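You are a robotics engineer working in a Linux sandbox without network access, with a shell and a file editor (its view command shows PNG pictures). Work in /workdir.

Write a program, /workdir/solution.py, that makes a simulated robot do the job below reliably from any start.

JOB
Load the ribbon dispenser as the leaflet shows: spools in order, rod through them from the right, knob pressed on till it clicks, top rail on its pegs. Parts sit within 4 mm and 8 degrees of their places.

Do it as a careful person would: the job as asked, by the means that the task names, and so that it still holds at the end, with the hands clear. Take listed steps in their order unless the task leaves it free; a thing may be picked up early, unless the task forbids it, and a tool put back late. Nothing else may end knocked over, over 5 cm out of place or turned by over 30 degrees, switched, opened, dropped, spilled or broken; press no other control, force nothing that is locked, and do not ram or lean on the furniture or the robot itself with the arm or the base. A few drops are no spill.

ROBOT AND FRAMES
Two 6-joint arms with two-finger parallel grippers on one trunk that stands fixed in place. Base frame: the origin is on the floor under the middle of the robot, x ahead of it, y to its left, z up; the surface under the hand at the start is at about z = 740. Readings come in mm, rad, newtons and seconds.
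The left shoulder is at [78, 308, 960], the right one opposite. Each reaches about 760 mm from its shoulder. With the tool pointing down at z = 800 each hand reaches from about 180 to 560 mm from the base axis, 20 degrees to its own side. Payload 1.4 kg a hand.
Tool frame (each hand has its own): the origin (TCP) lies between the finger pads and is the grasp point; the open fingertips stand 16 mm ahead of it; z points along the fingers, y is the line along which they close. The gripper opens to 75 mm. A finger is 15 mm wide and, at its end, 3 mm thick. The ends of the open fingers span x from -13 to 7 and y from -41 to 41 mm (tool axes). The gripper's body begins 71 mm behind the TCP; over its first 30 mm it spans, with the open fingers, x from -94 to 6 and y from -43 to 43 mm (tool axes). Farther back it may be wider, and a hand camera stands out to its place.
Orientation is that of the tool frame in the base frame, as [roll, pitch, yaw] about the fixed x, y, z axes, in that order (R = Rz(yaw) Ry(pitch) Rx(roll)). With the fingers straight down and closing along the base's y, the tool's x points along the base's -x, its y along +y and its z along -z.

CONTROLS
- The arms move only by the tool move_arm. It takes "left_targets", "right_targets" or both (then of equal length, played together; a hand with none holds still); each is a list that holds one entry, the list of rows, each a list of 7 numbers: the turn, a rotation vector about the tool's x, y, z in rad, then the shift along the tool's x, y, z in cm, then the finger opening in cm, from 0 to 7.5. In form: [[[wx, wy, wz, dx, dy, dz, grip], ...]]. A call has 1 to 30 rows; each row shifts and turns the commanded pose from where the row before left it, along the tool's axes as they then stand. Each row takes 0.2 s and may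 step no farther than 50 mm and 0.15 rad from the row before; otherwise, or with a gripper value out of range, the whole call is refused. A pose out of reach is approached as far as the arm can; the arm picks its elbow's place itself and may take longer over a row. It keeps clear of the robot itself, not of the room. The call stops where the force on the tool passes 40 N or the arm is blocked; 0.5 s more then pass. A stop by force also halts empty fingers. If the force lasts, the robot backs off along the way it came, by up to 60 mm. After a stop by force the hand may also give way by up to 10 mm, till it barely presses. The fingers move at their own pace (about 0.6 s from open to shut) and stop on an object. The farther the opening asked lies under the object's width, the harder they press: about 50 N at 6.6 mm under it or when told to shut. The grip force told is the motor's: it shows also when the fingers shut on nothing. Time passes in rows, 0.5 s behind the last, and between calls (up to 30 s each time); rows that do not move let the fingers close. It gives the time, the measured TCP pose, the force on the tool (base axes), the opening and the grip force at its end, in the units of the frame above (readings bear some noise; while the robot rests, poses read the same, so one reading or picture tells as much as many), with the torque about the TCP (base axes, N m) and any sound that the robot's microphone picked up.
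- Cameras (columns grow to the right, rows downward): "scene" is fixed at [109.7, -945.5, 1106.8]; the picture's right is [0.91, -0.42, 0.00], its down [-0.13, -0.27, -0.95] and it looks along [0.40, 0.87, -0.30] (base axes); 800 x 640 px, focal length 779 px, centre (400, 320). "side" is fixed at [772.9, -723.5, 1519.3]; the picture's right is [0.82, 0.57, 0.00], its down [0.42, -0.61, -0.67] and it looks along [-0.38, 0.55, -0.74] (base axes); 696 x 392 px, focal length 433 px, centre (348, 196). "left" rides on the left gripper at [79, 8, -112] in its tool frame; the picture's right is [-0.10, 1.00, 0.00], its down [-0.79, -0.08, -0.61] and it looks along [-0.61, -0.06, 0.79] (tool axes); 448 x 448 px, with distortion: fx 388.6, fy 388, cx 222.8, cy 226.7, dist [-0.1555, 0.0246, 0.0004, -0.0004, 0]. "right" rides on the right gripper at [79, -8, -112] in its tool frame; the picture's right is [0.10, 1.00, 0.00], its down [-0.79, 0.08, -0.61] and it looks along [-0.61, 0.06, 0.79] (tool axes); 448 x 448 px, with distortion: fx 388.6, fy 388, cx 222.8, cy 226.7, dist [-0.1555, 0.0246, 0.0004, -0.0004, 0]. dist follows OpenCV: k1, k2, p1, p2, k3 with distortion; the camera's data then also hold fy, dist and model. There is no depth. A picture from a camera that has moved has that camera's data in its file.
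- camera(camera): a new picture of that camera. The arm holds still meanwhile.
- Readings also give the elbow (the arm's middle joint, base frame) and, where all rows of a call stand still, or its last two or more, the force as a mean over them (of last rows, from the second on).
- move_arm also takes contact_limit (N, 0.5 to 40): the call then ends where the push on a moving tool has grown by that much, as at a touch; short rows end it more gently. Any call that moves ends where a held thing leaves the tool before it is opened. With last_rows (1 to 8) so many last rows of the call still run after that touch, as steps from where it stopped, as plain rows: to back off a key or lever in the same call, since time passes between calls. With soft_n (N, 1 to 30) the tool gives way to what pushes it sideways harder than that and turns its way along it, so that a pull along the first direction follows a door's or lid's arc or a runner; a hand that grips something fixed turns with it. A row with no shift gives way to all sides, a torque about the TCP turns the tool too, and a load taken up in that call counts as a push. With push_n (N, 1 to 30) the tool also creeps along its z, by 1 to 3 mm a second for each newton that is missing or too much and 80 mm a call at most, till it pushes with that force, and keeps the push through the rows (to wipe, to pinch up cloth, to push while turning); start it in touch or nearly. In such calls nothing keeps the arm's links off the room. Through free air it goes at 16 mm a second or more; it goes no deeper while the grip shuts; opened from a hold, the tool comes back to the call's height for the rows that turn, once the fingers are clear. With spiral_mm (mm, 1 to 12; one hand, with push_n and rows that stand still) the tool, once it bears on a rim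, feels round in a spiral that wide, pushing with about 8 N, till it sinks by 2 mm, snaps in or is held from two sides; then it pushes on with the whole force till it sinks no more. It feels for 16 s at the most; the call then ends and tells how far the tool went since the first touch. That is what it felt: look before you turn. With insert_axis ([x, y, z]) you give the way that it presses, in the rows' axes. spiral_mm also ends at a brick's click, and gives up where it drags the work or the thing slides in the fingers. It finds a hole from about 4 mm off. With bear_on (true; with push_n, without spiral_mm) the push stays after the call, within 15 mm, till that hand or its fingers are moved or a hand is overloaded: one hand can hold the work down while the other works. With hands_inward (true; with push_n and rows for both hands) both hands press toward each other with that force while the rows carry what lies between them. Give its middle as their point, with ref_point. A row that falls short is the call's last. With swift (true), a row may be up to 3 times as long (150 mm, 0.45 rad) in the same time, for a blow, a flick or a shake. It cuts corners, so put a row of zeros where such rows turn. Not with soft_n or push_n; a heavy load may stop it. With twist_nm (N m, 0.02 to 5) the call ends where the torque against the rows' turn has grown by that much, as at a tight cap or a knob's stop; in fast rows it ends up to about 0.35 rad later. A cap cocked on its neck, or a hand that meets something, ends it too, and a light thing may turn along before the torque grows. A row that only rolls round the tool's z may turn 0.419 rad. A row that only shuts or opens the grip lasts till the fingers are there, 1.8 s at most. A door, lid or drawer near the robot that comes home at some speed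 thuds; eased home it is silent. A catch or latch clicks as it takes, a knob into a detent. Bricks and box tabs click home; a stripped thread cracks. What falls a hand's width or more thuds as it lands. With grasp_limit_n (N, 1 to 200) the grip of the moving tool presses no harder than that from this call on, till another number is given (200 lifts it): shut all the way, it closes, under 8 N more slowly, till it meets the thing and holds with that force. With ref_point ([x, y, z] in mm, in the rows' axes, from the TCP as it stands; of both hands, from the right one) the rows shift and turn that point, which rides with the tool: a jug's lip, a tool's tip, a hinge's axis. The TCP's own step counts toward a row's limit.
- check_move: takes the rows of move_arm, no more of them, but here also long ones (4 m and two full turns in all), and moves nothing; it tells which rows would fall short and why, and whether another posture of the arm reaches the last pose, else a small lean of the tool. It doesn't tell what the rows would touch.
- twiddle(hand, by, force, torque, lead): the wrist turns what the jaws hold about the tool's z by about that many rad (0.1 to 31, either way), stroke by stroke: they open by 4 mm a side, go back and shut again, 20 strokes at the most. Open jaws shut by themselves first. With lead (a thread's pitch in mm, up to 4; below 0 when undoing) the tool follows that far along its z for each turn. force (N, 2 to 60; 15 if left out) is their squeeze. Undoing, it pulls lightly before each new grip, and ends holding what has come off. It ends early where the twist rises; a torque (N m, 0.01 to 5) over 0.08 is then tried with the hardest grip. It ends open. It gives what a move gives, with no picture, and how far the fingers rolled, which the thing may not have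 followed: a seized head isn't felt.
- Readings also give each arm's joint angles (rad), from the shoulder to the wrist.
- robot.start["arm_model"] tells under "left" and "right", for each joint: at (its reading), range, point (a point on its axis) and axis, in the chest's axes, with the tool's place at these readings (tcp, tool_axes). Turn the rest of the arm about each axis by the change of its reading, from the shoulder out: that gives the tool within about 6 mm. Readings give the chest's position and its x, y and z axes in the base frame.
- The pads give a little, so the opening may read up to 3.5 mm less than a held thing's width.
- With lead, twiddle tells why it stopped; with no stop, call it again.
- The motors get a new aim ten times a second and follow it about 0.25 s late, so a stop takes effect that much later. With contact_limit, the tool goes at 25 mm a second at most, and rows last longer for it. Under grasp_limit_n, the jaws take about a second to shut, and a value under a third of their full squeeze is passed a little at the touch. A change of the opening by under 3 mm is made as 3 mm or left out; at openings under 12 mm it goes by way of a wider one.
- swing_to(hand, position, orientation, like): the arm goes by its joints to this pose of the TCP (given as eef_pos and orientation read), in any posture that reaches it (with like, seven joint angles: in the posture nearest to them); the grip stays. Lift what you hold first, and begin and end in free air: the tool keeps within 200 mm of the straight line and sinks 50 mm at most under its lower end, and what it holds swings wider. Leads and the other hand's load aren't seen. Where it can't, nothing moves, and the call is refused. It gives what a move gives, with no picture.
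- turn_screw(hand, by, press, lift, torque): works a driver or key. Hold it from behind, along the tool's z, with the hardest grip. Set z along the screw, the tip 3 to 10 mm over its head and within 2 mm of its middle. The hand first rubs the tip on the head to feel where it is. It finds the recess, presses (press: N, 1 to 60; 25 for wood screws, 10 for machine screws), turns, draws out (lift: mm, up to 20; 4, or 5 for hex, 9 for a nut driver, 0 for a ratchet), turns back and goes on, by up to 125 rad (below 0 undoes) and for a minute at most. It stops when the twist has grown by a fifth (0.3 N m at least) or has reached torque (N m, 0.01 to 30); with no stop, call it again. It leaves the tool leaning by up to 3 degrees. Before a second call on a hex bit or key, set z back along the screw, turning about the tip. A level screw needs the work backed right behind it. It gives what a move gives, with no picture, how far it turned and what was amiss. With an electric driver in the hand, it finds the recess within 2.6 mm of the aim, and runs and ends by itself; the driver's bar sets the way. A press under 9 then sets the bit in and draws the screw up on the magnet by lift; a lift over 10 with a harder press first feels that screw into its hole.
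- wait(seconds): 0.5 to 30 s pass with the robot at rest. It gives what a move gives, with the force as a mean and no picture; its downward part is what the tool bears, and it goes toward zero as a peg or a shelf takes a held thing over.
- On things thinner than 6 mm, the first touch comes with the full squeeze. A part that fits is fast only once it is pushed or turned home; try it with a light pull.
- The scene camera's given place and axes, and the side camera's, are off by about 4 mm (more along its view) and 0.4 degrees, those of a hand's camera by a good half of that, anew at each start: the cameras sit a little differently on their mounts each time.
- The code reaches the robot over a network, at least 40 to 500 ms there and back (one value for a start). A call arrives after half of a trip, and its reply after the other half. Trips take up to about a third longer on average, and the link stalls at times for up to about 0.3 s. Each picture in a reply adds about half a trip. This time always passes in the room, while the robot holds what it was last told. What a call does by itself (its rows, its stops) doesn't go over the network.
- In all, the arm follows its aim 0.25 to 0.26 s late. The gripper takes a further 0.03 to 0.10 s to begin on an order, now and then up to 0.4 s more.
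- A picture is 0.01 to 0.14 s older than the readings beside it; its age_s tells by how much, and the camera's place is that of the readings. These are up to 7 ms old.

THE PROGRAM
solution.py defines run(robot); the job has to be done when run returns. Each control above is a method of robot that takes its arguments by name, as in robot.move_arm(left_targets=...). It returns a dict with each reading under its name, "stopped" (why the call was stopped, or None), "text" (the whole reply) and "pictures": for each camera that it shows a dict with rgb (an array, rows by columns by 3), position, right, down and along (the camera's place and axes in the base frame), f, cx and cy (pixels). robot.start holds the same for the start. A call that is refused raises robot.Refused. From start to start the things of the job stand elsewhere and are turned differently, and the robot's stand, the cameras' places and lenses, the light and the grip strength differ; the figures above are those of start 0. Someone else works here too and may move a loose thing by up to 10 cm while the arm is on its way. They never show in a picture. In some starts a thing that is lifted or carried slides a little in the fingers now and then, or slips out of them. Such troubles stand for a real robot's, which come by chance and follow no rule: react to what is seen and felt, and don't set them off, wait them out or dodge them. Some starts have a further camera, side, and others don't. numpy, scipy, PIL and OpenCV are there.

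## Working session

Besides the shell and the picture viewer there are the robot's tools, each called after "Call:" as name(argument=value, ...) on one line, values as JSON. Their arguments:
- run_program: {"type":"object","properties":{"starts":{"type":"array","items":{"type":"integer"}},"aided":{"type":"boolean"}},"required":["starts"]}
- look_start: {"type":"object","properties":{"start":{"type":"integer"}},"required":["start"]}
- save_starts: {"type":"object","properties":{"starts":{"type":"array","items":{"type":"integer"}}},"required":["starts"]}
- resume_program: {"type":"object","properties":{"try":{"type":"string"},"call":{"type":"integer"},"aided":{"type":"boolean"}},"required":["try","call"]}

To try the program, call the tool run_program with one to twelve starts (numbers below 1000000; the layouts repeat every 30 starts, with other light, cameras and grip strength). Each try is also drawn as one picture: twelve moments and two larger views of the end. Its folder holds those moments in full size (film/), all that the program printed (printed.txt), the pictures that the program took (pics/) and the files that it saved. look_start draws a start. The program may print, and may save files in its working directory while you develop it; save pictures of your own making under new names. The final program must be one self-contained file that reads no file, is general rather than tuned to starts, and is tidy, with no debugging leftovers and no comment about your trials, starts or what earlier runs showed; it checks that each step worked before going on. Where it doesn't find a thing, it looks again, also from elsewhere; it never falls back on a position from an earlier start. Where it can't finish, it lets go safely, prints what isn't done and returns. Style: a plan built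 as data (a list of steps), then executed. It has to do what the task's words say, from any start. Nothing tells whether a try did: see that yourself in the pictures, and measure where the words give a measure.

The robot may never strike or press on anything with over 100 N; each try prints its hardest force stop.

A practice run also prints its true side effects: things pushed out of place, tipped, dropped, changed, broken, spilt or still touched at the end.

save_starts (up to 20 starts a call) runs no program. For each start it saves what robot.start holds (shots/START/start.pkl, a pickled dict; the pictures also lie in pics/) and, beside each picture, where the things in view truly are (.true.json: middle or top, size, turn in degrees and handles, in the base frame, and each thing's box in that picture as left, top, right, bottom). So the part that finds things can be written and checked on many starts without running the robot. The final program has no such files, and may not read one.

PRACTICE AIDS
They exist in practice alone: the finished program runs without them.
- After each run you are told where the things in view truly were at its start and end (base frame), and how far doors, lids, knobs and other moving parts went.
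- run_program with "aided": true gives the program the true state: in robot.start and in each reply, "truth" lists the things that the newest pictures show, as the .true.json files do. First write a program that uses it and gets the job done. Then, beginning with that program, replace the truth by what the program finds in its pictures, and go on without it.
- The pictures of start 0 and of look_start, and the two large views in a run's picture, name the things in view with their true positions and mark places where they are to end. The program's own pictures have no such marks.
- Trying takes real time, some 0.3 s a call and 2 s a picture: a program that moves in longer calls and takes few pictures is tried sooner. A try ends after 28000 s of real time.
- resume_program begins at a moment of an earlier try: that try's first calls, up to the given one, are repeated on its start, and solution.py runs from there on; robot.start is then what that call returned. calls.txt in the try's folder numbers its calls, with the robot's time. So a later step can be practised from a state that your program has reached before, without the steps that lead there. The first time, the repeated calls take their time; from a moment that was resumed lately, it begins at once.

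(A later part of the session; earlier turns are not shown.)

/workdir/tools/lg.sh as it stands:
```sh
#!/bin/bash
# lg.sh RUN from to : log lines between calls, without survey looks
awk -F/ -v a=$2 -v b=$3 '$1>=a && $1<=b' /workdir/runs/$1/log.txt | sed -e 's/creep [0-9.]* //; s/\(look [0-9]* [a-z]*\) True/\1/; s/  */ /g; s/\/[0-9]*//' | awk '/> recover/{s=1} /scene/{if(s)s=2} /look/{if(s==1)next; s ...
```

Call:
run_program(starts=[113,143,173,64,65,66,67,68,69,70])

```text
start 113: the program ran to its end; ended at 793 s after 337 calls; force stops 0; side effects: none; picture: runs/031_start113/film.png
truly, at the start (base frame, mm): ribbon dispenser middle [350.0, -146.0, 789.0], turned -85.0 degrees; red satin spool middle [404.0, 231.0, 774.0], turned 82.0 degrees; black satin spool middle [315.0, 174.0, 774.0], turned 73.0 degrees; pink satin spool middle [405.0, 119.0, 774.0], turned 66.0 degrees; green satin spool middle [403.0, 287.0, 774.0], turned 90.0 degrees; white satin spool middle [314.0, 230.0, 774.0], turned 81.0 degrees; blue satin spool middle [405.0, 175.0, 774.0], turned 74.0 degrees; spool rod middle [425.0, -288.0, 766.0], turned -179.0 degrees; red top rail middle [215.0, -290.0, 757.0], turned -89.0 degrees; red end knob middle [215.0, 150.0, 763.0], turned -90.0 degrees; grey project board middle [312.0, -49.0, 753.0], turned -89.0 degrees; yellow satin spool middle [313.0, 286.0, 774.0], turned 90.0 degrees; ribbon dispenser leaflet middle [616.0, -27.0, 873.0], turned -92.0 degrees
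truly, at the end (base frame, mm): ribbon dispenser middle [347.0, -81.0, 789.0], turned -89.0 degrees; red satin spool middle [346.0, -14.0, 786.0], turned -179.0 degrees; black satin spool middle [346.0, -40.0, 786.0], turned -179.0 degrees; pink satin spool middle [347.0, -67.0, 786.0], turned 1.0 degrees; green satin spool middle [347.0, -94.0, 786.0], turned -179.0 degrees; white satin spool middle [347.0, -121.0, 786.0], turned -179.0 degrees; blue satin spool middle [348.0, -149.0, 786.0], turned -179.0 degrees; spool rod middle [425.0, -288.0, 766.0], turned -179.0 degrees; red top rail middle [215.0, -290.0, 757.0], turned -89.0 degrees; red end knob middle [215.0, 150.0, 763.0], turned -86.0 degrees; yellow satin spool middle [313.0, 286.0, 774.0], turned 178.0 degrees; grey basket middle [560.0, -650.0, 780.0], turned -180.0 degrees; red t-shirt middle [570.0, -653.0, 776.0], its own corners (two of the hem, then the upper outer ends) [[565.0, -574.0, 745.0], [573.0, -646.0, 745.0], [471.0, -702.0, 745.0], [646.0, -598.0, 745.0]], the middle of its top edge [547.0, -737.0, 749.0], 20% lying open; grey project board middle [312.0, -49.0, 753.0], turned -89.0 degrees
186 lay the knob ready: the knob doesn't show between the fingers
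223 lay the knob ready: the knob doesn't show between the fingers
258 lay the knob ready: left hand out of reach, approached as far as the arm can: row 2 (row 2: the arm would meet
294 lay the knob ready: the knob doesn't show between the fingers
330 lay the knob ready: the knob doesn't show between the fingers
337 Not done: lay the knob ready; push the rod through; press the knob on; centre the rod; put the rail on its pegs; check t

start 143: the program ran to its end; ended at 793 s after 331 calls; force stops 0; side effects: none; picture: runs/031_start143/film.png
truly, at the start (base frame, mm): ribbon dispenser middle [350.0, -146.0, 789.0], turned -85.0 degrees; red satin spool middle [404.0, 231.0, 774.0], turned 82.0 degrees; black satin spool middle [315.0, 174.0, 774.0], turned 73.0 degrees; pink satin spool middle [405.0, 119.0, 774.0], turned 66.0 degrees; green satin spool middle [403.0, 287.0, 774.0], turned 90.0 degrees; white satin spool middle [314.0, 230.0, 774.0], turned 81.0 degrees; blue satin spool middle [405.0, 175.0, 774.0], turned 74.0 degrees; spool rod middle [425.0, -288.0, 766.0], turned -179.0 degrees; red top rail middle [215.0, -290.0, 757.0], turned -89.0 degrees; red end knob middle [215.0, 150.0, 763.0], turned -90.0 degrees; grey project board middle [312.0, -49.0, 753.0], turned -89.0 degrees; yellow satin spool middle [313.0, 286.0, 774.0], turned 90.0 degrees; ribbon dispenser leaflet middle [616.0, -27.0, 873.0], turned -92.0 degrees
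truly, at the end (base frame, mm): ribbon dispenser middle [345.0, -80.0, 789.0], turned -89.0 degrees; red satin spool middle [344.0, -12.0, 786.0], turned -179.0 degrees; black satin spool middle [345.0, -39.0, 786.0], turned -179.0 degrees; pink satin spool middle [345.0, -66.0, 786.0], turned -179.0 degrees; green satin spool middle [346.0, -93.0, 786.0], turned -179.0 degrees; white satin spool middle [346.0, -120.0, 786.0], turned -179.0 degrees; blue satin spool middle [346.0, -148.0, 786.0], turned -179.0 degrees; spool rod middle [425.0, -288.0, 766.0], turned -179.0 degrees; red top rail middle [215.0, -290.0, 757.0], turned -89.0 degrees; red end knob middle [215.0, 150.0, 763.0], turned -90.0 degrees; yellow satin spool middle [313.0, 286.0, 774.0], turned 21.0 degrees; grey basket middle [560.0, -650.0, 780.0], turned -180.0 degrees; red t-shirt middle [570.0, -653.0, 776.0], its own corners (two of the hem, then the upper outer ends) [[565.0, -574.0, 745.0], [573.0, -646.0, 745.0], [471.0, -702.0, 745.0], [646.0, -598.0, 745.0]], the middle of its top edge [547.0, -737.0, 749.0], 20% lying open; grey project board middle [312.0, -49.0, 753.0], turned -89.0 degrees
180 lay the knob ready: left hand out of reach, approached as far as the arm can: row 2 (row 2: the arm would meet
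216 lay the knob ready: the knob doesn't show between the fingers
252 lay the knob ready: the knob doesn't show between the fingers
288 lay the knob ready: the knob doesn't show between the fingers
324 lay the knob ready: the knob doesn't show between the fingers
331 Not done: lay the knob ready; push the rod through; press the knob on; centre the rod; put the rail on its pegs; check t

start 173: the program ran to its end; ended at 997 s after 391 calls; force stops 0; side effects: none; picture: runs/031_start173/film.png
truly, at the start (base frame, mm): ribbon dispenser middle [350.0, -146.0, 789.0], turned -85.0 degrees; red satin spool middle [404.0, 231.0, 774.0], turned 82.0 degrees; black satin spool middle [315.0, 174.0, 774.0], turned 73.0 degrees; pink satin spool middle [405.0, 119.0, 774.0], turned 66.0 degrees; green satin spool middle [403.0, 287.0, 774.0], turned 90.0 degrees; white satin spool middle [314.0, 230.0, 774.0], turned 81.0 degrees; blue satin spool middle [405.0, 175.0, 774.0], turned 74.0 degrees; spool rod middle [425.0, -288.0, 766.0], turned -179.0 degrees; red top rail middle [215.0, -291.0, 757.0], turned -89.0 degrees; red end knob middle [215.0, 149.0, 763.0], turned -90.0 degrees; yellow satin spool middle [313.0, 286.0, 774.0], turned 89.0 degrees; grey project board middle [312.0, -49.0, 753.0], turned -89.0 degrees; ribbon dispenser leaflet middle [616.0, -27.0, 873.0], turned -92.0 degrees
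truly, at the end (base frame, mm): ribbon dispenser middle [345.0, -83.0, 789.0], turned -89.0 degrees; red satin spool middle [344.0, -14.0, 786.0], turned -179.0 degrees; black satin spool middle [344.0, -42.0, 786.0], turned 1.0 degrees; pink satin spool middle [345.0, -69.0, 786.0], turned 1.0 degrees; green satin spool middle [345.0, -95.0, 786.0], turned -179.0 degrees; white satin spool middle [345.0, -123.0, 786.0], turned 1.0 degrees; blue satin spool middle [345.0, -149.0, 786.0], turned -1.0 degrees; spool rod middle [425.0, -288.0, 766.0], turned -179.0 degrees; red top rail middle [215.0, -291.0, 757.0], turned -89.0 degrees; red end knob middle [215.0, 149.0, 763.0], turned -90.0 degrees; yellow satin spool middle [313.0, 286.0, 774.0], turned 33.0 degrees; grey basket middle [560.0, -650.0, 780.0], turned 180.0 degrees; red t-shirt middle [569.0, -653.0, 776.0], its own corners (two of the hem, then the upper outer ends) [[565.0, -574.0, 745.0], [573.0, -646.0, 745.0], [471.0, -702.0, 745.0], [646.0, -598.0, 745.0]], the middle of its top edge [547.0, -737.0, 749.0], 20% lying open; grey project board middle [312.0, -49.0, 753.0], turned -89.0 degrees
26 turn the dispenser to face the robot: the dispenser isn't where it was seen
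239 lay the knob ready: left hand out of reach, approached as far as the arm can: row 2 (row 2: the arm would meet
276 lay the knob ready: the knob doesn't show between the fingers
312 lay the knob ready: the knob doesn't show between the fingers
348 lay the knob ready: the knob doesn't show between the fingers
384 lay the knob ready: the knob doesn't show between the fingers
391 Not done: lay the knob ready; push the rod through; press the knob on; centre the rod; put the rail on its pegs; check t

start 64: the program ran to its end; ended at 882 s after 315 calls; force stops 0; side effects: none; picture: runs/031_start64/film.png
truly, at the start (base frame, mm): ribbon dispenser middle [441.0, -36.0, 789.0], turned 126.0 degrees; red satin spool middle [476.0, 231.0, 774.0], turned -50.0 degrees; black satin spool middle [387.0, 173.0, 774.0], turned -50.0 degrees; pink satin spool middle [478.0, 119.0, 774.0], turned -49.0 degrees; green satin spool middle [474.0, 287.0, 774.0], turned -51.0 degrees; white satin spool middle [386.0, 229.0, 774.0], turned -50.0 degrees; blue satin spool middle [477.0, 175.0, 774.0], turned -50.0 degrees; spool rod middle [500.0, -288.0, 766.0], turned -179.0 degrees; red top rail middle [291.0, -292.0, 757.0], turned -89.0 degrees; red end knob middle [287.0, 148.0, 763.0], turned -90.0 degrees; yellow satin spool middle [384.0, 285.0, 774.0], turned -51.0 degrees; grey project board middle [386.0, -50.0, 753.0], turned -89.0 degrees; ribbon dispenser leaflet middle [714.0, 56.0, 873.0], turned -92.0 degrees
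truly, at the end (base frame, mm): ribbon dispenser middle [361.0, -82.0, 789.0], turned -89.0 degrees; red satin spool middle [360.0, -14.0, 786.0], turned 1.0 degrees; black satin spool middle [361.0, -41.0, 786.0], turned 1.0 degrees; pink satin spool middle [361.0, -68.0, 786.0], turned 1.0 degrees; green satin spool middle [361.0, -95.0, 786.0], turned 1.0 degrees; white satin spool middle [362.0, -122.0, 786.0], turned -179.0 degrees; blue satin spool middle [362.0, -149.0, 786.0], turned 1.0 degrees; spool rod middle [361.0, -85.0, 786.0], turned 1.0 degrees; red top rail middle [362.0, -82.0, 824.0], turned -89.0 degrees; red end knob middle [359.0, 23.0, 786.0], turned 1.0 degrees; yellow satin spool middle [384.0, 285.0, 774.0], turned 3.0 degrees; grey basket middle [610.0, -600.0, 780.0], turned -180.0 degrees; red t-shirt middle [620.0, -603.0, 776.0], its own corners (two of the hem, then the upper outer ends) [[615.0, -524.0, 745.0], [623.0, -596.0, 745.0], [521.0, -652.0, 745.0], [696.0, -548.0, 745.0]], the middle of its top edge [597.0, -687.0, 749.0], 20% lying open; grey project board middle [386.0, -50.0, 753.0], turned -89.0 degrees

start 65: the program ran to its end; ended at 886 s after 324 calls; force stops 0; side effects: none; picture: runs/031_start65/film.png
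truly, at the start (base frame, mm): ribbon dispenser middle [461.0, -154.0, 789.0], turned 36.0 degrees; red satin spool middle [483.0, 127.0, 774.0], turned -27.0 degrees; black satin spool middle [393.0, 72.0, 774.0], turned -26.0 degrees; pink satin spool middle [482.0, 15.0, 774.0], turned -26.0 degrees; green satin spool middle [484.0, 183.0, 774.0], turned -27.0 degrees; white satin spool middle [393.0, 128.0, 774.0], turned -26.0 degrees; blue satin spool middle [483.0, 71.0, 774.0], turned -26.0 degrees; spool rod middle [494.0, -392.0, 766.0], turned 180.0 degrees; red top rail middle [284.0, -390.0, 757.0], turned -90.0 degrees; red end knob middle [293.0, 50.0, 763.0], turned -92.0 degrees; grey project board middle [386.0, -151.0, 753.0], turned -90.0 degrees; yellow satin spool middle [394.0, 184.0, 774.0], turned -27.0 degrees
truly, at the end (base frame, mm): ribbon dispenser middle [361.0, -99.0, 789.0], turned -91.0 degrees; red satin spool middle [362.0, -31.0, 786.0], turned -1.0 degrees; black satin spool middle [361.0, -58.0, 786.0], turned -1.0 degrees; pink satin spool middle [361.0, -85.0, 786.0], turned -1.0 degrees; green satin spool middle [361.0, -112.0, 786.0], turned 179.0 degrees; white satin spool middle [360.0, -139.0, 786.0], turned 179.0 degrees; blue satin spool middle [360.0, -168.0, 786.0], turned 179.0 degrees; spool rod middle [361.0, -101.0, 786.0], turned -1.0 degrees; red top rail middle [360.0, -99.0, 824.0], turned -91.0 degrees; red end knob middle [362.0, 7.0, 786.0], turned -1.0 degrees; yellow satin spool middle [394.0, 184.0, 774.0], turned -27.0 degrees; grey project board middle [386.0, -151.0, 753.0], turned -90.0 degrees

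start 66: the program ran to its end; ended at 794 s after 313 calls; force stops 0; side effects: none; picture: runs/031_start66/film.png
truly, at the start (base frame, mm): ribbon dispenser middle [335.0, -41.0, 789.0], turned 124.0 degrees; red satin spool middle [475.0, 229.0, 774.0], turned -162.0 degrees; black satin spool middle [386.0, 170.0, 774.0], turned -162.0 degrees; pink satin spool middle [478.0, 117.0, 774.0], turned -162.0 degrees; green satin spool middle [473.0, 285.0, 774.0], turned -162.0 degrees; white satin spool middle [385.0, 226.0, 774.0], turned -162.0 degrees; blue satin spool middle [476.0, 173.0, 774.0], turned -162.0 degrees; spool rod middle [504.0, -290.0, 766.0], turned -178.0 degrees; red top rail middle [295.0, -296.0, 757.0], turned -88.0 degrees; red end knob middle [287.0, 144.0, 763.0], turned -87.0 degrees; grey project board middle [388.0, -53.0, 753.0], turned -88.0 degrees; yellow satin spool middle [383.0, 282.0, 774.0], turned -162.0 degrees
truly, at the end (base frame, mm): ribbon dispenser middle [380.0, -85.0, 789.0], turned -88.0 degrees; red satin spool middle [378.0, -17.0, 786.0], turned 2.0 degrees; black satin spool middle [379.0, -44.0, 786.0], turned -178.0 degrees; pink satin spool middle [380.0, -71.0, 786.0], turned -178.0 degrees; green satin spool middle [381.0, -99.0, 786.0], turned -178.0 degrees; white satin spool middle [382.0, -125.0, 786.0], turned -178.0 degrees; blue satin spool middle [383.0, -152.0, 786.0], turned 2.0 degrees; spool rod middle [381.0, -88.0, 786.0], turned 2.0 degrees; red top rail middle [380.0, -85.0, 824.0], turned -88.0 degrees; red end knob middle [376.0, 20.0, 786.0], turned 2.0 degrees; yellow satin spool middle [383.0, 282.0, 774.0], turned -179.0 degrees; grey basket middle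 [610.0, -600.0, 780.0], turned 180.0 degrees; red t-shirt middle [619.0, -603.0, 776.0], its own corners (two of the hem, then the upper outer ends) [[615.0, -524.0, 745.0], [623.0, -596.0, 745.0], [521.0, -652.0, 745.0], [696.0, -548.0, 745.0]], the middle of its top edge [597.0, -687.0, 749.0], 20% lying open; grey project board middle [388.0, -53.0, 753.0], turned -88.0 degrees

start 67: the program ran to its end; ended at 1129 s after 421 calls; force stops 0; side effects: none; picture: runs/031_start67/film.png
truly, at the start (base frame, mm): ribbon dispenser middle [422.0, -130.0, 789.0], turned 56.0 degrees; red satin spool middle [541.0, 132.0, 774.0], turned -158.0 degrees; black satin spool middle [450.0, 79.0, 774.0], turned -158.0 degrees; pink satin spool middle [538.0, 20.0, 774.0], turned -158.0 degrees; green satin spool middle [543.0, 188.0, 774.0], turned -158.0 degrees; white satin spool middle [451.0, 135.0, 774.0], turned -158.0 degrees; blue satin spool middle [540.0, 76.0, 774.0], turned -158.0 degrees; spool rod middle [540.0, -387.0, 766.0], turned 179.0 degrees; red top rail middle [331.0, -381.0, 757.0], turned -92.0 degrees; red end knob middle [349.0, 59.0, 763.0], turned -91.0 degrees; grey project board middle [438.0, -144.0, 753.0], turned -92.0 degrees; yellow satin spool middle [453.0, 191.0, 774.0], turned -158.0 degrees
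truly, at the end (base frame, mm): ribbon dispenser middle [369.0, -85.0, 789.0], turned -92.0 degrees; red satin spool middle [372.0, -18.0, 786.0], turned 178.0 degrees; black satin spool middle [371.0, -44.0, 786.0], turned 178.0 degrees; pink satin spool middle [370.0, -71.0, 786.0], turned 178.0 degrees; green satin spool middle [369.0, -99.0, 786.0], turned 178.0 degrees; white satin spool middle [368.0, -125.0, 786.0], turned -2.0 degrees; blue satin spool middle [367.0, -152.0, 786.0], turned -2.0 degrees; spool rod middle [369.0, -88.0, 786.0], turned 178.0 degrees; red top rail middle [370.0, -85.0, 824.0], turned -92.0 degrees; red end knob middle [373.0, 20.0, 786.0], turned 178.0 degrees; yellow satin spool middle [453.0, 191.0, 774.0], turned -16.0 degrees; grey project board middle [438.0, -144.0, 753.0], turned -92.0 degrees
199 load the blue spool: the blue spool doesn't sit in its place
292 press the knob on: stopped in row 14 (left hand): the held thing left the tool; the commanded pose is now the

start 68: the program ran to its end; ended at 851 s after 321 calls; force stops 0; side effects: none; picture: runs/031_start68/film.png
truly, at the start (base frame, mm): ribbon dispenser middle [463.0, -60.0, 789.0], turned 173.0 degrees; red satin spool middle [579.0, 255.0, 774.0], turned -168.0 degrees; black satin spool middle [490.0, 197.0, 774.0], turned -168.0 degrees; pink satin spool middle [582.0, 143.0, 774.0], turned -168.0 degrees; green satin spool middle [578.0, 311.0, 774.0], turned -168.0 degrees; white satin spool middle [489.0, 252.0, 774.0], turned -168.0 degrees; blue satin spool middle [580.0, 199.0, 774.0], turned -168.0 degrees; spool rod middle [608.0, -264.0, 766.0], turned -178.0 degrees; red top rail middle [398.0, -269.0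, 757.0], turned -88.0 degrees; red end knob middle [391.0, 171.0, 763.0], turned -88.0 degrees; grey project board middle [491.0, -27.0, 753.0], turned -88.0 degrees; yellow satin spool middle [488.0, 308.0, 774.0], turned -168.0 degrees
truly, at the end (base frame, mm): ribbon dispenser middle [393.0, -47.0, 789.0], turned -89.0 degrees; red satin spool middle [392.0, 22.0, 786.0], turned -179.0 degrees; black satin spool middle [392.0, -6.0, 786.0], turned -179.0 degrees; pink satin spool middle [393.0, -33.0, 786.0], turned -179.0 degrees; green satin spool middle [394.0, -61.0, 786.0], turned -179.0 degrees; white satin spool middle [394.0, -88.0, 786.0], turned -179.0 degrees; blue satin spool middle [395.0, -115.0, 786.0], turned 1.0 degrees; spool rod middle [393.0, -49.0, 786.0], turned 1.0 degrees; red top rail middle [394.0, -47.0, 824.0], turned -89.0 degrees; red end knob middle [391.0, 59.0, 786.0], turned 1.0 degrees; yellow satin spool middle [488.0, 308.0, 774.0], turned 2.0 degrees

start 69: the program ran to its end; ended at 1220 s after 444 calls; force stops 1, the hardest at 40 N; side effects: none; picture: runs/031_start69/film.png
truly, at the start (base frame, mm): ribbon dispenser middle [468.0, -220.0, 789.0], turned -171.0 degrees; red satin spool middle [518.0, 72.0, 774.0], turned -77.0 degrees; black satin spool middle [429.0, 14.0, 774.0], turned -76.0 degrees; pink satin spool middle [520.0, -40.0, 774.0], turned -75.0 degrees; green satin spool middle [516.0, 128.0, 774.0], turned -78.0 degrees; white satin spool middle [428.0, 70.0, 774.0], turned -77.0 degrees; blue satin spool middle [519.0, 16.0, 774.0], turned -76.0 degrees; spool rod middle [543.0, -447.0, 766.0], turned -179.0 degrees; red top rail middle [333.0, -451.0,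 757.0], turned -89.0 degrees; red end knob middle [329.0, -11.0, 763.0], turned -89.0 degrees; grey project board middle [428.0, -209.0, 753.0], turned -89.0 degrees; yellow satin spool middle [426.0, 126.0, 774.0], turned -78.0 degrees
truly, at the end (base frame, mm): ribbon dispenser middle [403.0, -134.0, 789.0], turned -89.0 degrees; red satin spool middle [402.0, -67.0, 786.0], turned 1.0 degrees; black satin spool middle [402.0, -94.0, 786.0], turned 1.0 degrees; pink satin spool middle [403.0, -120.0, 786.0], turned 1.0 degrees; green satin spool middle [403.0, -147.0, 786.0], turned 0.0 degrees; white satin spool middle [403.0, -175.0, 786.0], turned 1.0 degrees; blue satin spool middle [404.0, -201.0, 786.0], turned 1.0 degrees; spool rod middle [403.0, -137.0, 786.0], turned 1.0 degrees; red top rail middle [403.0, -134.0, 824.0], turned 90.0 degrees; red end knob middle [401.0, -29.0, 786.0], turned -180.0 degrees; yellow satin spool middle [426.0, 126.0, 774.0], turned -15.0 degrees; grey project board middle [428.0, -209.0, 753.0], turned -89.0 degrees
168 load the green spool: the left hand can't reach far enough
244 load the white spool: stopped in row 5 (left hand): the force on the tool passed its limit at 40 N (the readin

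start 70: the program ran to its end; ended at 1056 s after 381 calls; force stops 0; side effects: none; picture: runs/031_start70/film.png
truly, at the start (base frame, mm): ribbon dispenser middle [431.0, -56.0, 789.0], turned -163.0 degrees; red satin spool middle [502.0, 240.0, 774.0], turned -137.0 degrees; black satin spool middle [413.0, 183.0, 774.0], turned -137.0 degrees; pink satin spool middle [504.0, 128.0, 774.0], turned -136.0 degrees; green satin spool middle [501.0, 296.0, 774.0], turned -138.0 degrees; white satin spool middle [412.0, 239.0, 774.0], turned -137.0 degrees; blue satin spool middle [503.0, 184.0, 774.0], turned -137.0 degrees; spool rod middle [526.0, -279.0, 766.0], turned -179.0 degrees; red top rail middle [316.0, -282.0, 757.0], turned -89.0 degrees; red end knob middle [314.0, 158.0, 763.0], turned -89.0 degrees; grey project board middle [412.0, -41.0, 753.0], turned -89.0 degrees; yellow satin spool middle [411.0, 295.0, 774.0], turned -138.0 degrees
truly, at the end (base frame, mm): ribbon dispenser middle [393.0, -62.0, 789.0], turned -89.0 degrees; red satin spool middle [392.0, 6.0, 786.0], turned 1.0 degrees; black satin spool middle [392.0, -21.0, 786.0], turned 1.0 degrees; pink satin spool middle [392.0, -48.0, 786.0], turned 1.0 degrees; green satin spool middle [393.0, -76.0, 786.0], turned -179.0 degrees; white satin spool middle [393.0, -103.0, 786.0], turned 1.0 degrees; blue satin spool middle [394.0, -130.0, 786.0], turned -179.0 degrees; spool rod middle [393.0, -64.0, 786.0], turned 1.0 degrees; red top rail middle [393.0, -61.0, 824.0], turned -89.0 degrees; red end knob middle [391.0, 44.0, 786.0], turned 1.0 degrees; yellow satin spool middle [411.0, 295.0, 774.0], turned 2.0 degrees; grey project board middle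 [412.0, -41.0, 753.0], turned -89.0 degrees; grey basket middle [660.0, -600.0, 780.0], turned -180.0 degrees; red t-shirt middle [670.0, -603.0, 776.0], its own corners (two of the hem, then the upper outer ends) [[665.0, -524.0, 745.0], [673.0, -596.0, 745.0], [571.0, -652.0, 745.0], [746.0, -548.0, 745.0]], the middle of its top edge [647.0, -687.0, 749.0], 20% lying open
40 turn the dispenser to face the robot: stopped in row 29 (right hand): the held thing left the tool; the comman
130 load the pink spool: stopped in row 8 (left hand): the held thing left the tool; the commanded pose is now the
```

```bash
cd /workdir; cd tools; ./lg.sh 031_start113 176 187 | uniq; ./lg.sh 031_start143 174 181 | uniq; echo; ./lg.sh 031_start173 22 27 | tail -5; echo; ./lg.sh 031_start69 160 169 | uniq;  ./lg.sh 031_start69 228 246 | uniq; grep STOPPED ../runs/031_start69/log.txt; echo; ./lg.sh 031_start67 186 200 | uniq
```

```text
179 look 36 left [ 0.6 0.2 0.4 0. -0.1 0.1] at [ 34. -93. 98.] grip 65.10
179 fit dispenser [-0. -0.5 -0.1 0.1 -0. -0.1] sup 0.98 merit 0.51 n 83
179 fit blue spool [ 0. 0.3 -0.1 0. -0. 0. ] sup 0.89 merit 0.37 n 92
179 STEP 9 lay the knob ready real 901
179 > lay_ready left knob
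182 look 37 left [-0.4 -0. -0.2 -0. -0.1 -0. ] at [-96. 200. 94.] grip 75.10
182 fit knob [ 0. -0.1 0. 0. -0. -0.7] sup 0.85 merit 0.82 n 87
182 > grip left knob
186 look 38 left False [ 0.1 -0.2 -0. -0.1 -0. -0. ] at [-94. 199. 30.] grip 47.00
186 fit knob [ 0.1 2.7 0. -0. 0. 0.1] sup 0.01 merit 0.00 n 82
186 SAY lay the knob ready: the knob doesn't show between the fingers
186 > recover lay the knob ready
186 > free_hands
174 look 36 left [ 0.1 0.1 0.1 0. 0.1 -0. ] at [ 32. -90. 97.] grip 64.90
174 fit dispenser [-0.1 -0.2 -0.1 0.1 -0. -0. ] sup 1.00 merit 0.50 n 84
174 fit blue spool [-0.1 1.2 -0.1 -0. -0. 0.1] sup 0.87 merit 0.44 n 91
174 STEP 9 lay the knob ready real 877
174 > lay_ready left knob
178 look 37 left [ 2.1 -0.7 0.5 -0.2 -0.5 0.2] at [-82. 222. 92.] grip 75.10
178 fit knob [-0. 0. 0. -0. -0. 0.2] sup 0.87 merit 0.80 n 84
178 > grip left knob
179 TEXT left hand out of reach, approached as far as the arm can: row 2 (row 2: the arm would meet the robot's body; short by 20.
180 SAY lay the knob ready: left hand out of reach, approached as far as the arm can: row 2 (row 2: the arm would meet the robot's
180 > recover lay the knob ready
180 > free_hands

26 FIND dispenser [ -30.8 -147.3 0. ] yaw 172.16 pitch -0.00 sup 0.31 merit 0.14
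26 FIND dispenser [0. 0. 0.] yaw -0.00 pitch 0.00 sup 0.00 merit 0.00
26 SAY turn the dispenser to face the robot: the dispenser isn't where it was seen
26 > recover turn the dispenser to face the robot
26 > free_hands

162 entry [ 1.06 -3.76 13.28] [-4.9 5.9 1.2]
166 look 31 left [ 0.3 -0. 0.7 -0. -0. 0. ] at [-25. 60. 115.] grip 49.30
166 fit green spool [ 0. 0.1 0.2 -0.6 0. 0.1] sup 0.91 merit 0.76 n 145
166 fit dispenser [-0.1 0.5 -0.1 0.1 -0. -0. ] sup 0.95 merit 0.65 n 148
168 SAY load the green spool: the left hand can't reach far enough
168 > recover load the green spool
168 > free_hands
229 look 45 left [ 0.3 0.4 -0. 0. 0. 0. ] at [ 5. 302. 97.] grip 75.00
229 fit white spool [-0.1 -0.1 -0. -0. -0. -0. ] sup 0.89 merit 0.55 n 173
229 > grip left white spool
233 look 46 left [ 0.3 0.4 0.2 -0. 0. 0. ] at [ 6. 284. 31.] grip 75.00
233 fit white spool [-0. 0.1 0. 0. -0. -0. ] sup 0.91 merit 0.56 n 118
237 look 47 left [ 0.8 -0.1 1.2 -0.2 -0. -0. ] at [-27. 35. 108.] grip 49.10
237 fit white spool [ 0. 0. 0.1 -0.2 0. 0. ] sup 0.92 merit 0.35 n 144
237 fit dispenser [ 0.1 0.3 -0.1 0.1 0. -0. ] sup 0.90 merit 0.65 n 106
243 TEXT stopped in row 5 (left hand): the force on the tool passed its limit at 40 N (the readings are from after the stop); the 
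243 STOPPED stopped in row 5 (left hand): the force on the tool passed its limit at 40 N (the readings are from after the stop); t
244 SAY load the white spool: stopped in row 5 (left hand): the force on the tool passed its limit at 40 N (the readings are from 
244 > recover load the white spool
244 > free_hands
243/719   STOPPED stopped in row 5 (left hand): the force on the tool passed its limit at 40 N (the readings are from after the stop); the commanded pose is now the measured one

189 look 39 left [ 0. 0.1 0.4 -0.1 -0.1 0.1] at [-71. 1. 114.] grip 49.10
189 fit blue spool [-0.1 -0. -0.2 0.2 0. -0.1] sup 0.95 merit 0.92 n 148
189 fit dispenser [-0.1 0.2 -0.1 0.1 -0. 0.1] sup 1.00 merit 0.50 n 65
194 entry [1.32 1.81 9.85] [ 0.1 -0.8 0. ]
199 look 40 left [ 0.6 0.7 0.4 -0.1 -0. 0.2] at [-71. -2. 93.] grip 65.00
199 fit dispenser [-0. -0.2 -0.1 0.1 -0. -0. ] sup 0.94 merit 0.53 n 86
199 fit blue spool [-0.3 3.4 -0.1 -0. 0. -0.3] sup 0.55 merit 0.26 n 89
199 SAY load the blue spool: the blue spool doesn't sit in its place
199 > recover load the blue spool
199 > free_hands
```

```bash
cd /workdir; ls; ls tools src; wc -l src/*.py solution.py
```

```text
__pycache__
pics
runs
shots
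solution.py
src
start0
tmp
tools
src:
a_geometry.py
b_vision.py
c_arm.py
d_job.py
e_plan.py
exp_base.py
z_debug.py

tools:
build.sh
calib0.py
calib1.py
colours.py
common.py
cradles.py
crop.py
dbg.py
dev.sh
ed.py
evalfit.py
fake.py
fake_drop.py
finger0.py
fit_disp.py
fit_parts.py
fric0.py
grid0.py
grid1.py
kin.py
lg.sh
lib.py
montage.py
reach.py
reach2.py
reach3.py
shapefit.py
show.py
t_dith.py
t_ekf.py
t_find.py
t_knob.py
t_label.py
t_mount.py
t_round.py
t_scene.py
t_stiff.py
t_wall.py
truth_table.py
why.py
zoom.py
   211 src/a_geometry.py
   563 src/b_vision.py
   375 src/c_arm.py
   787 src/d_job.py
    71 src/e_plan.py
    41 src/exp_base.py
    92 src/z_debug.py
  2099 solution.py
  4239 total
```

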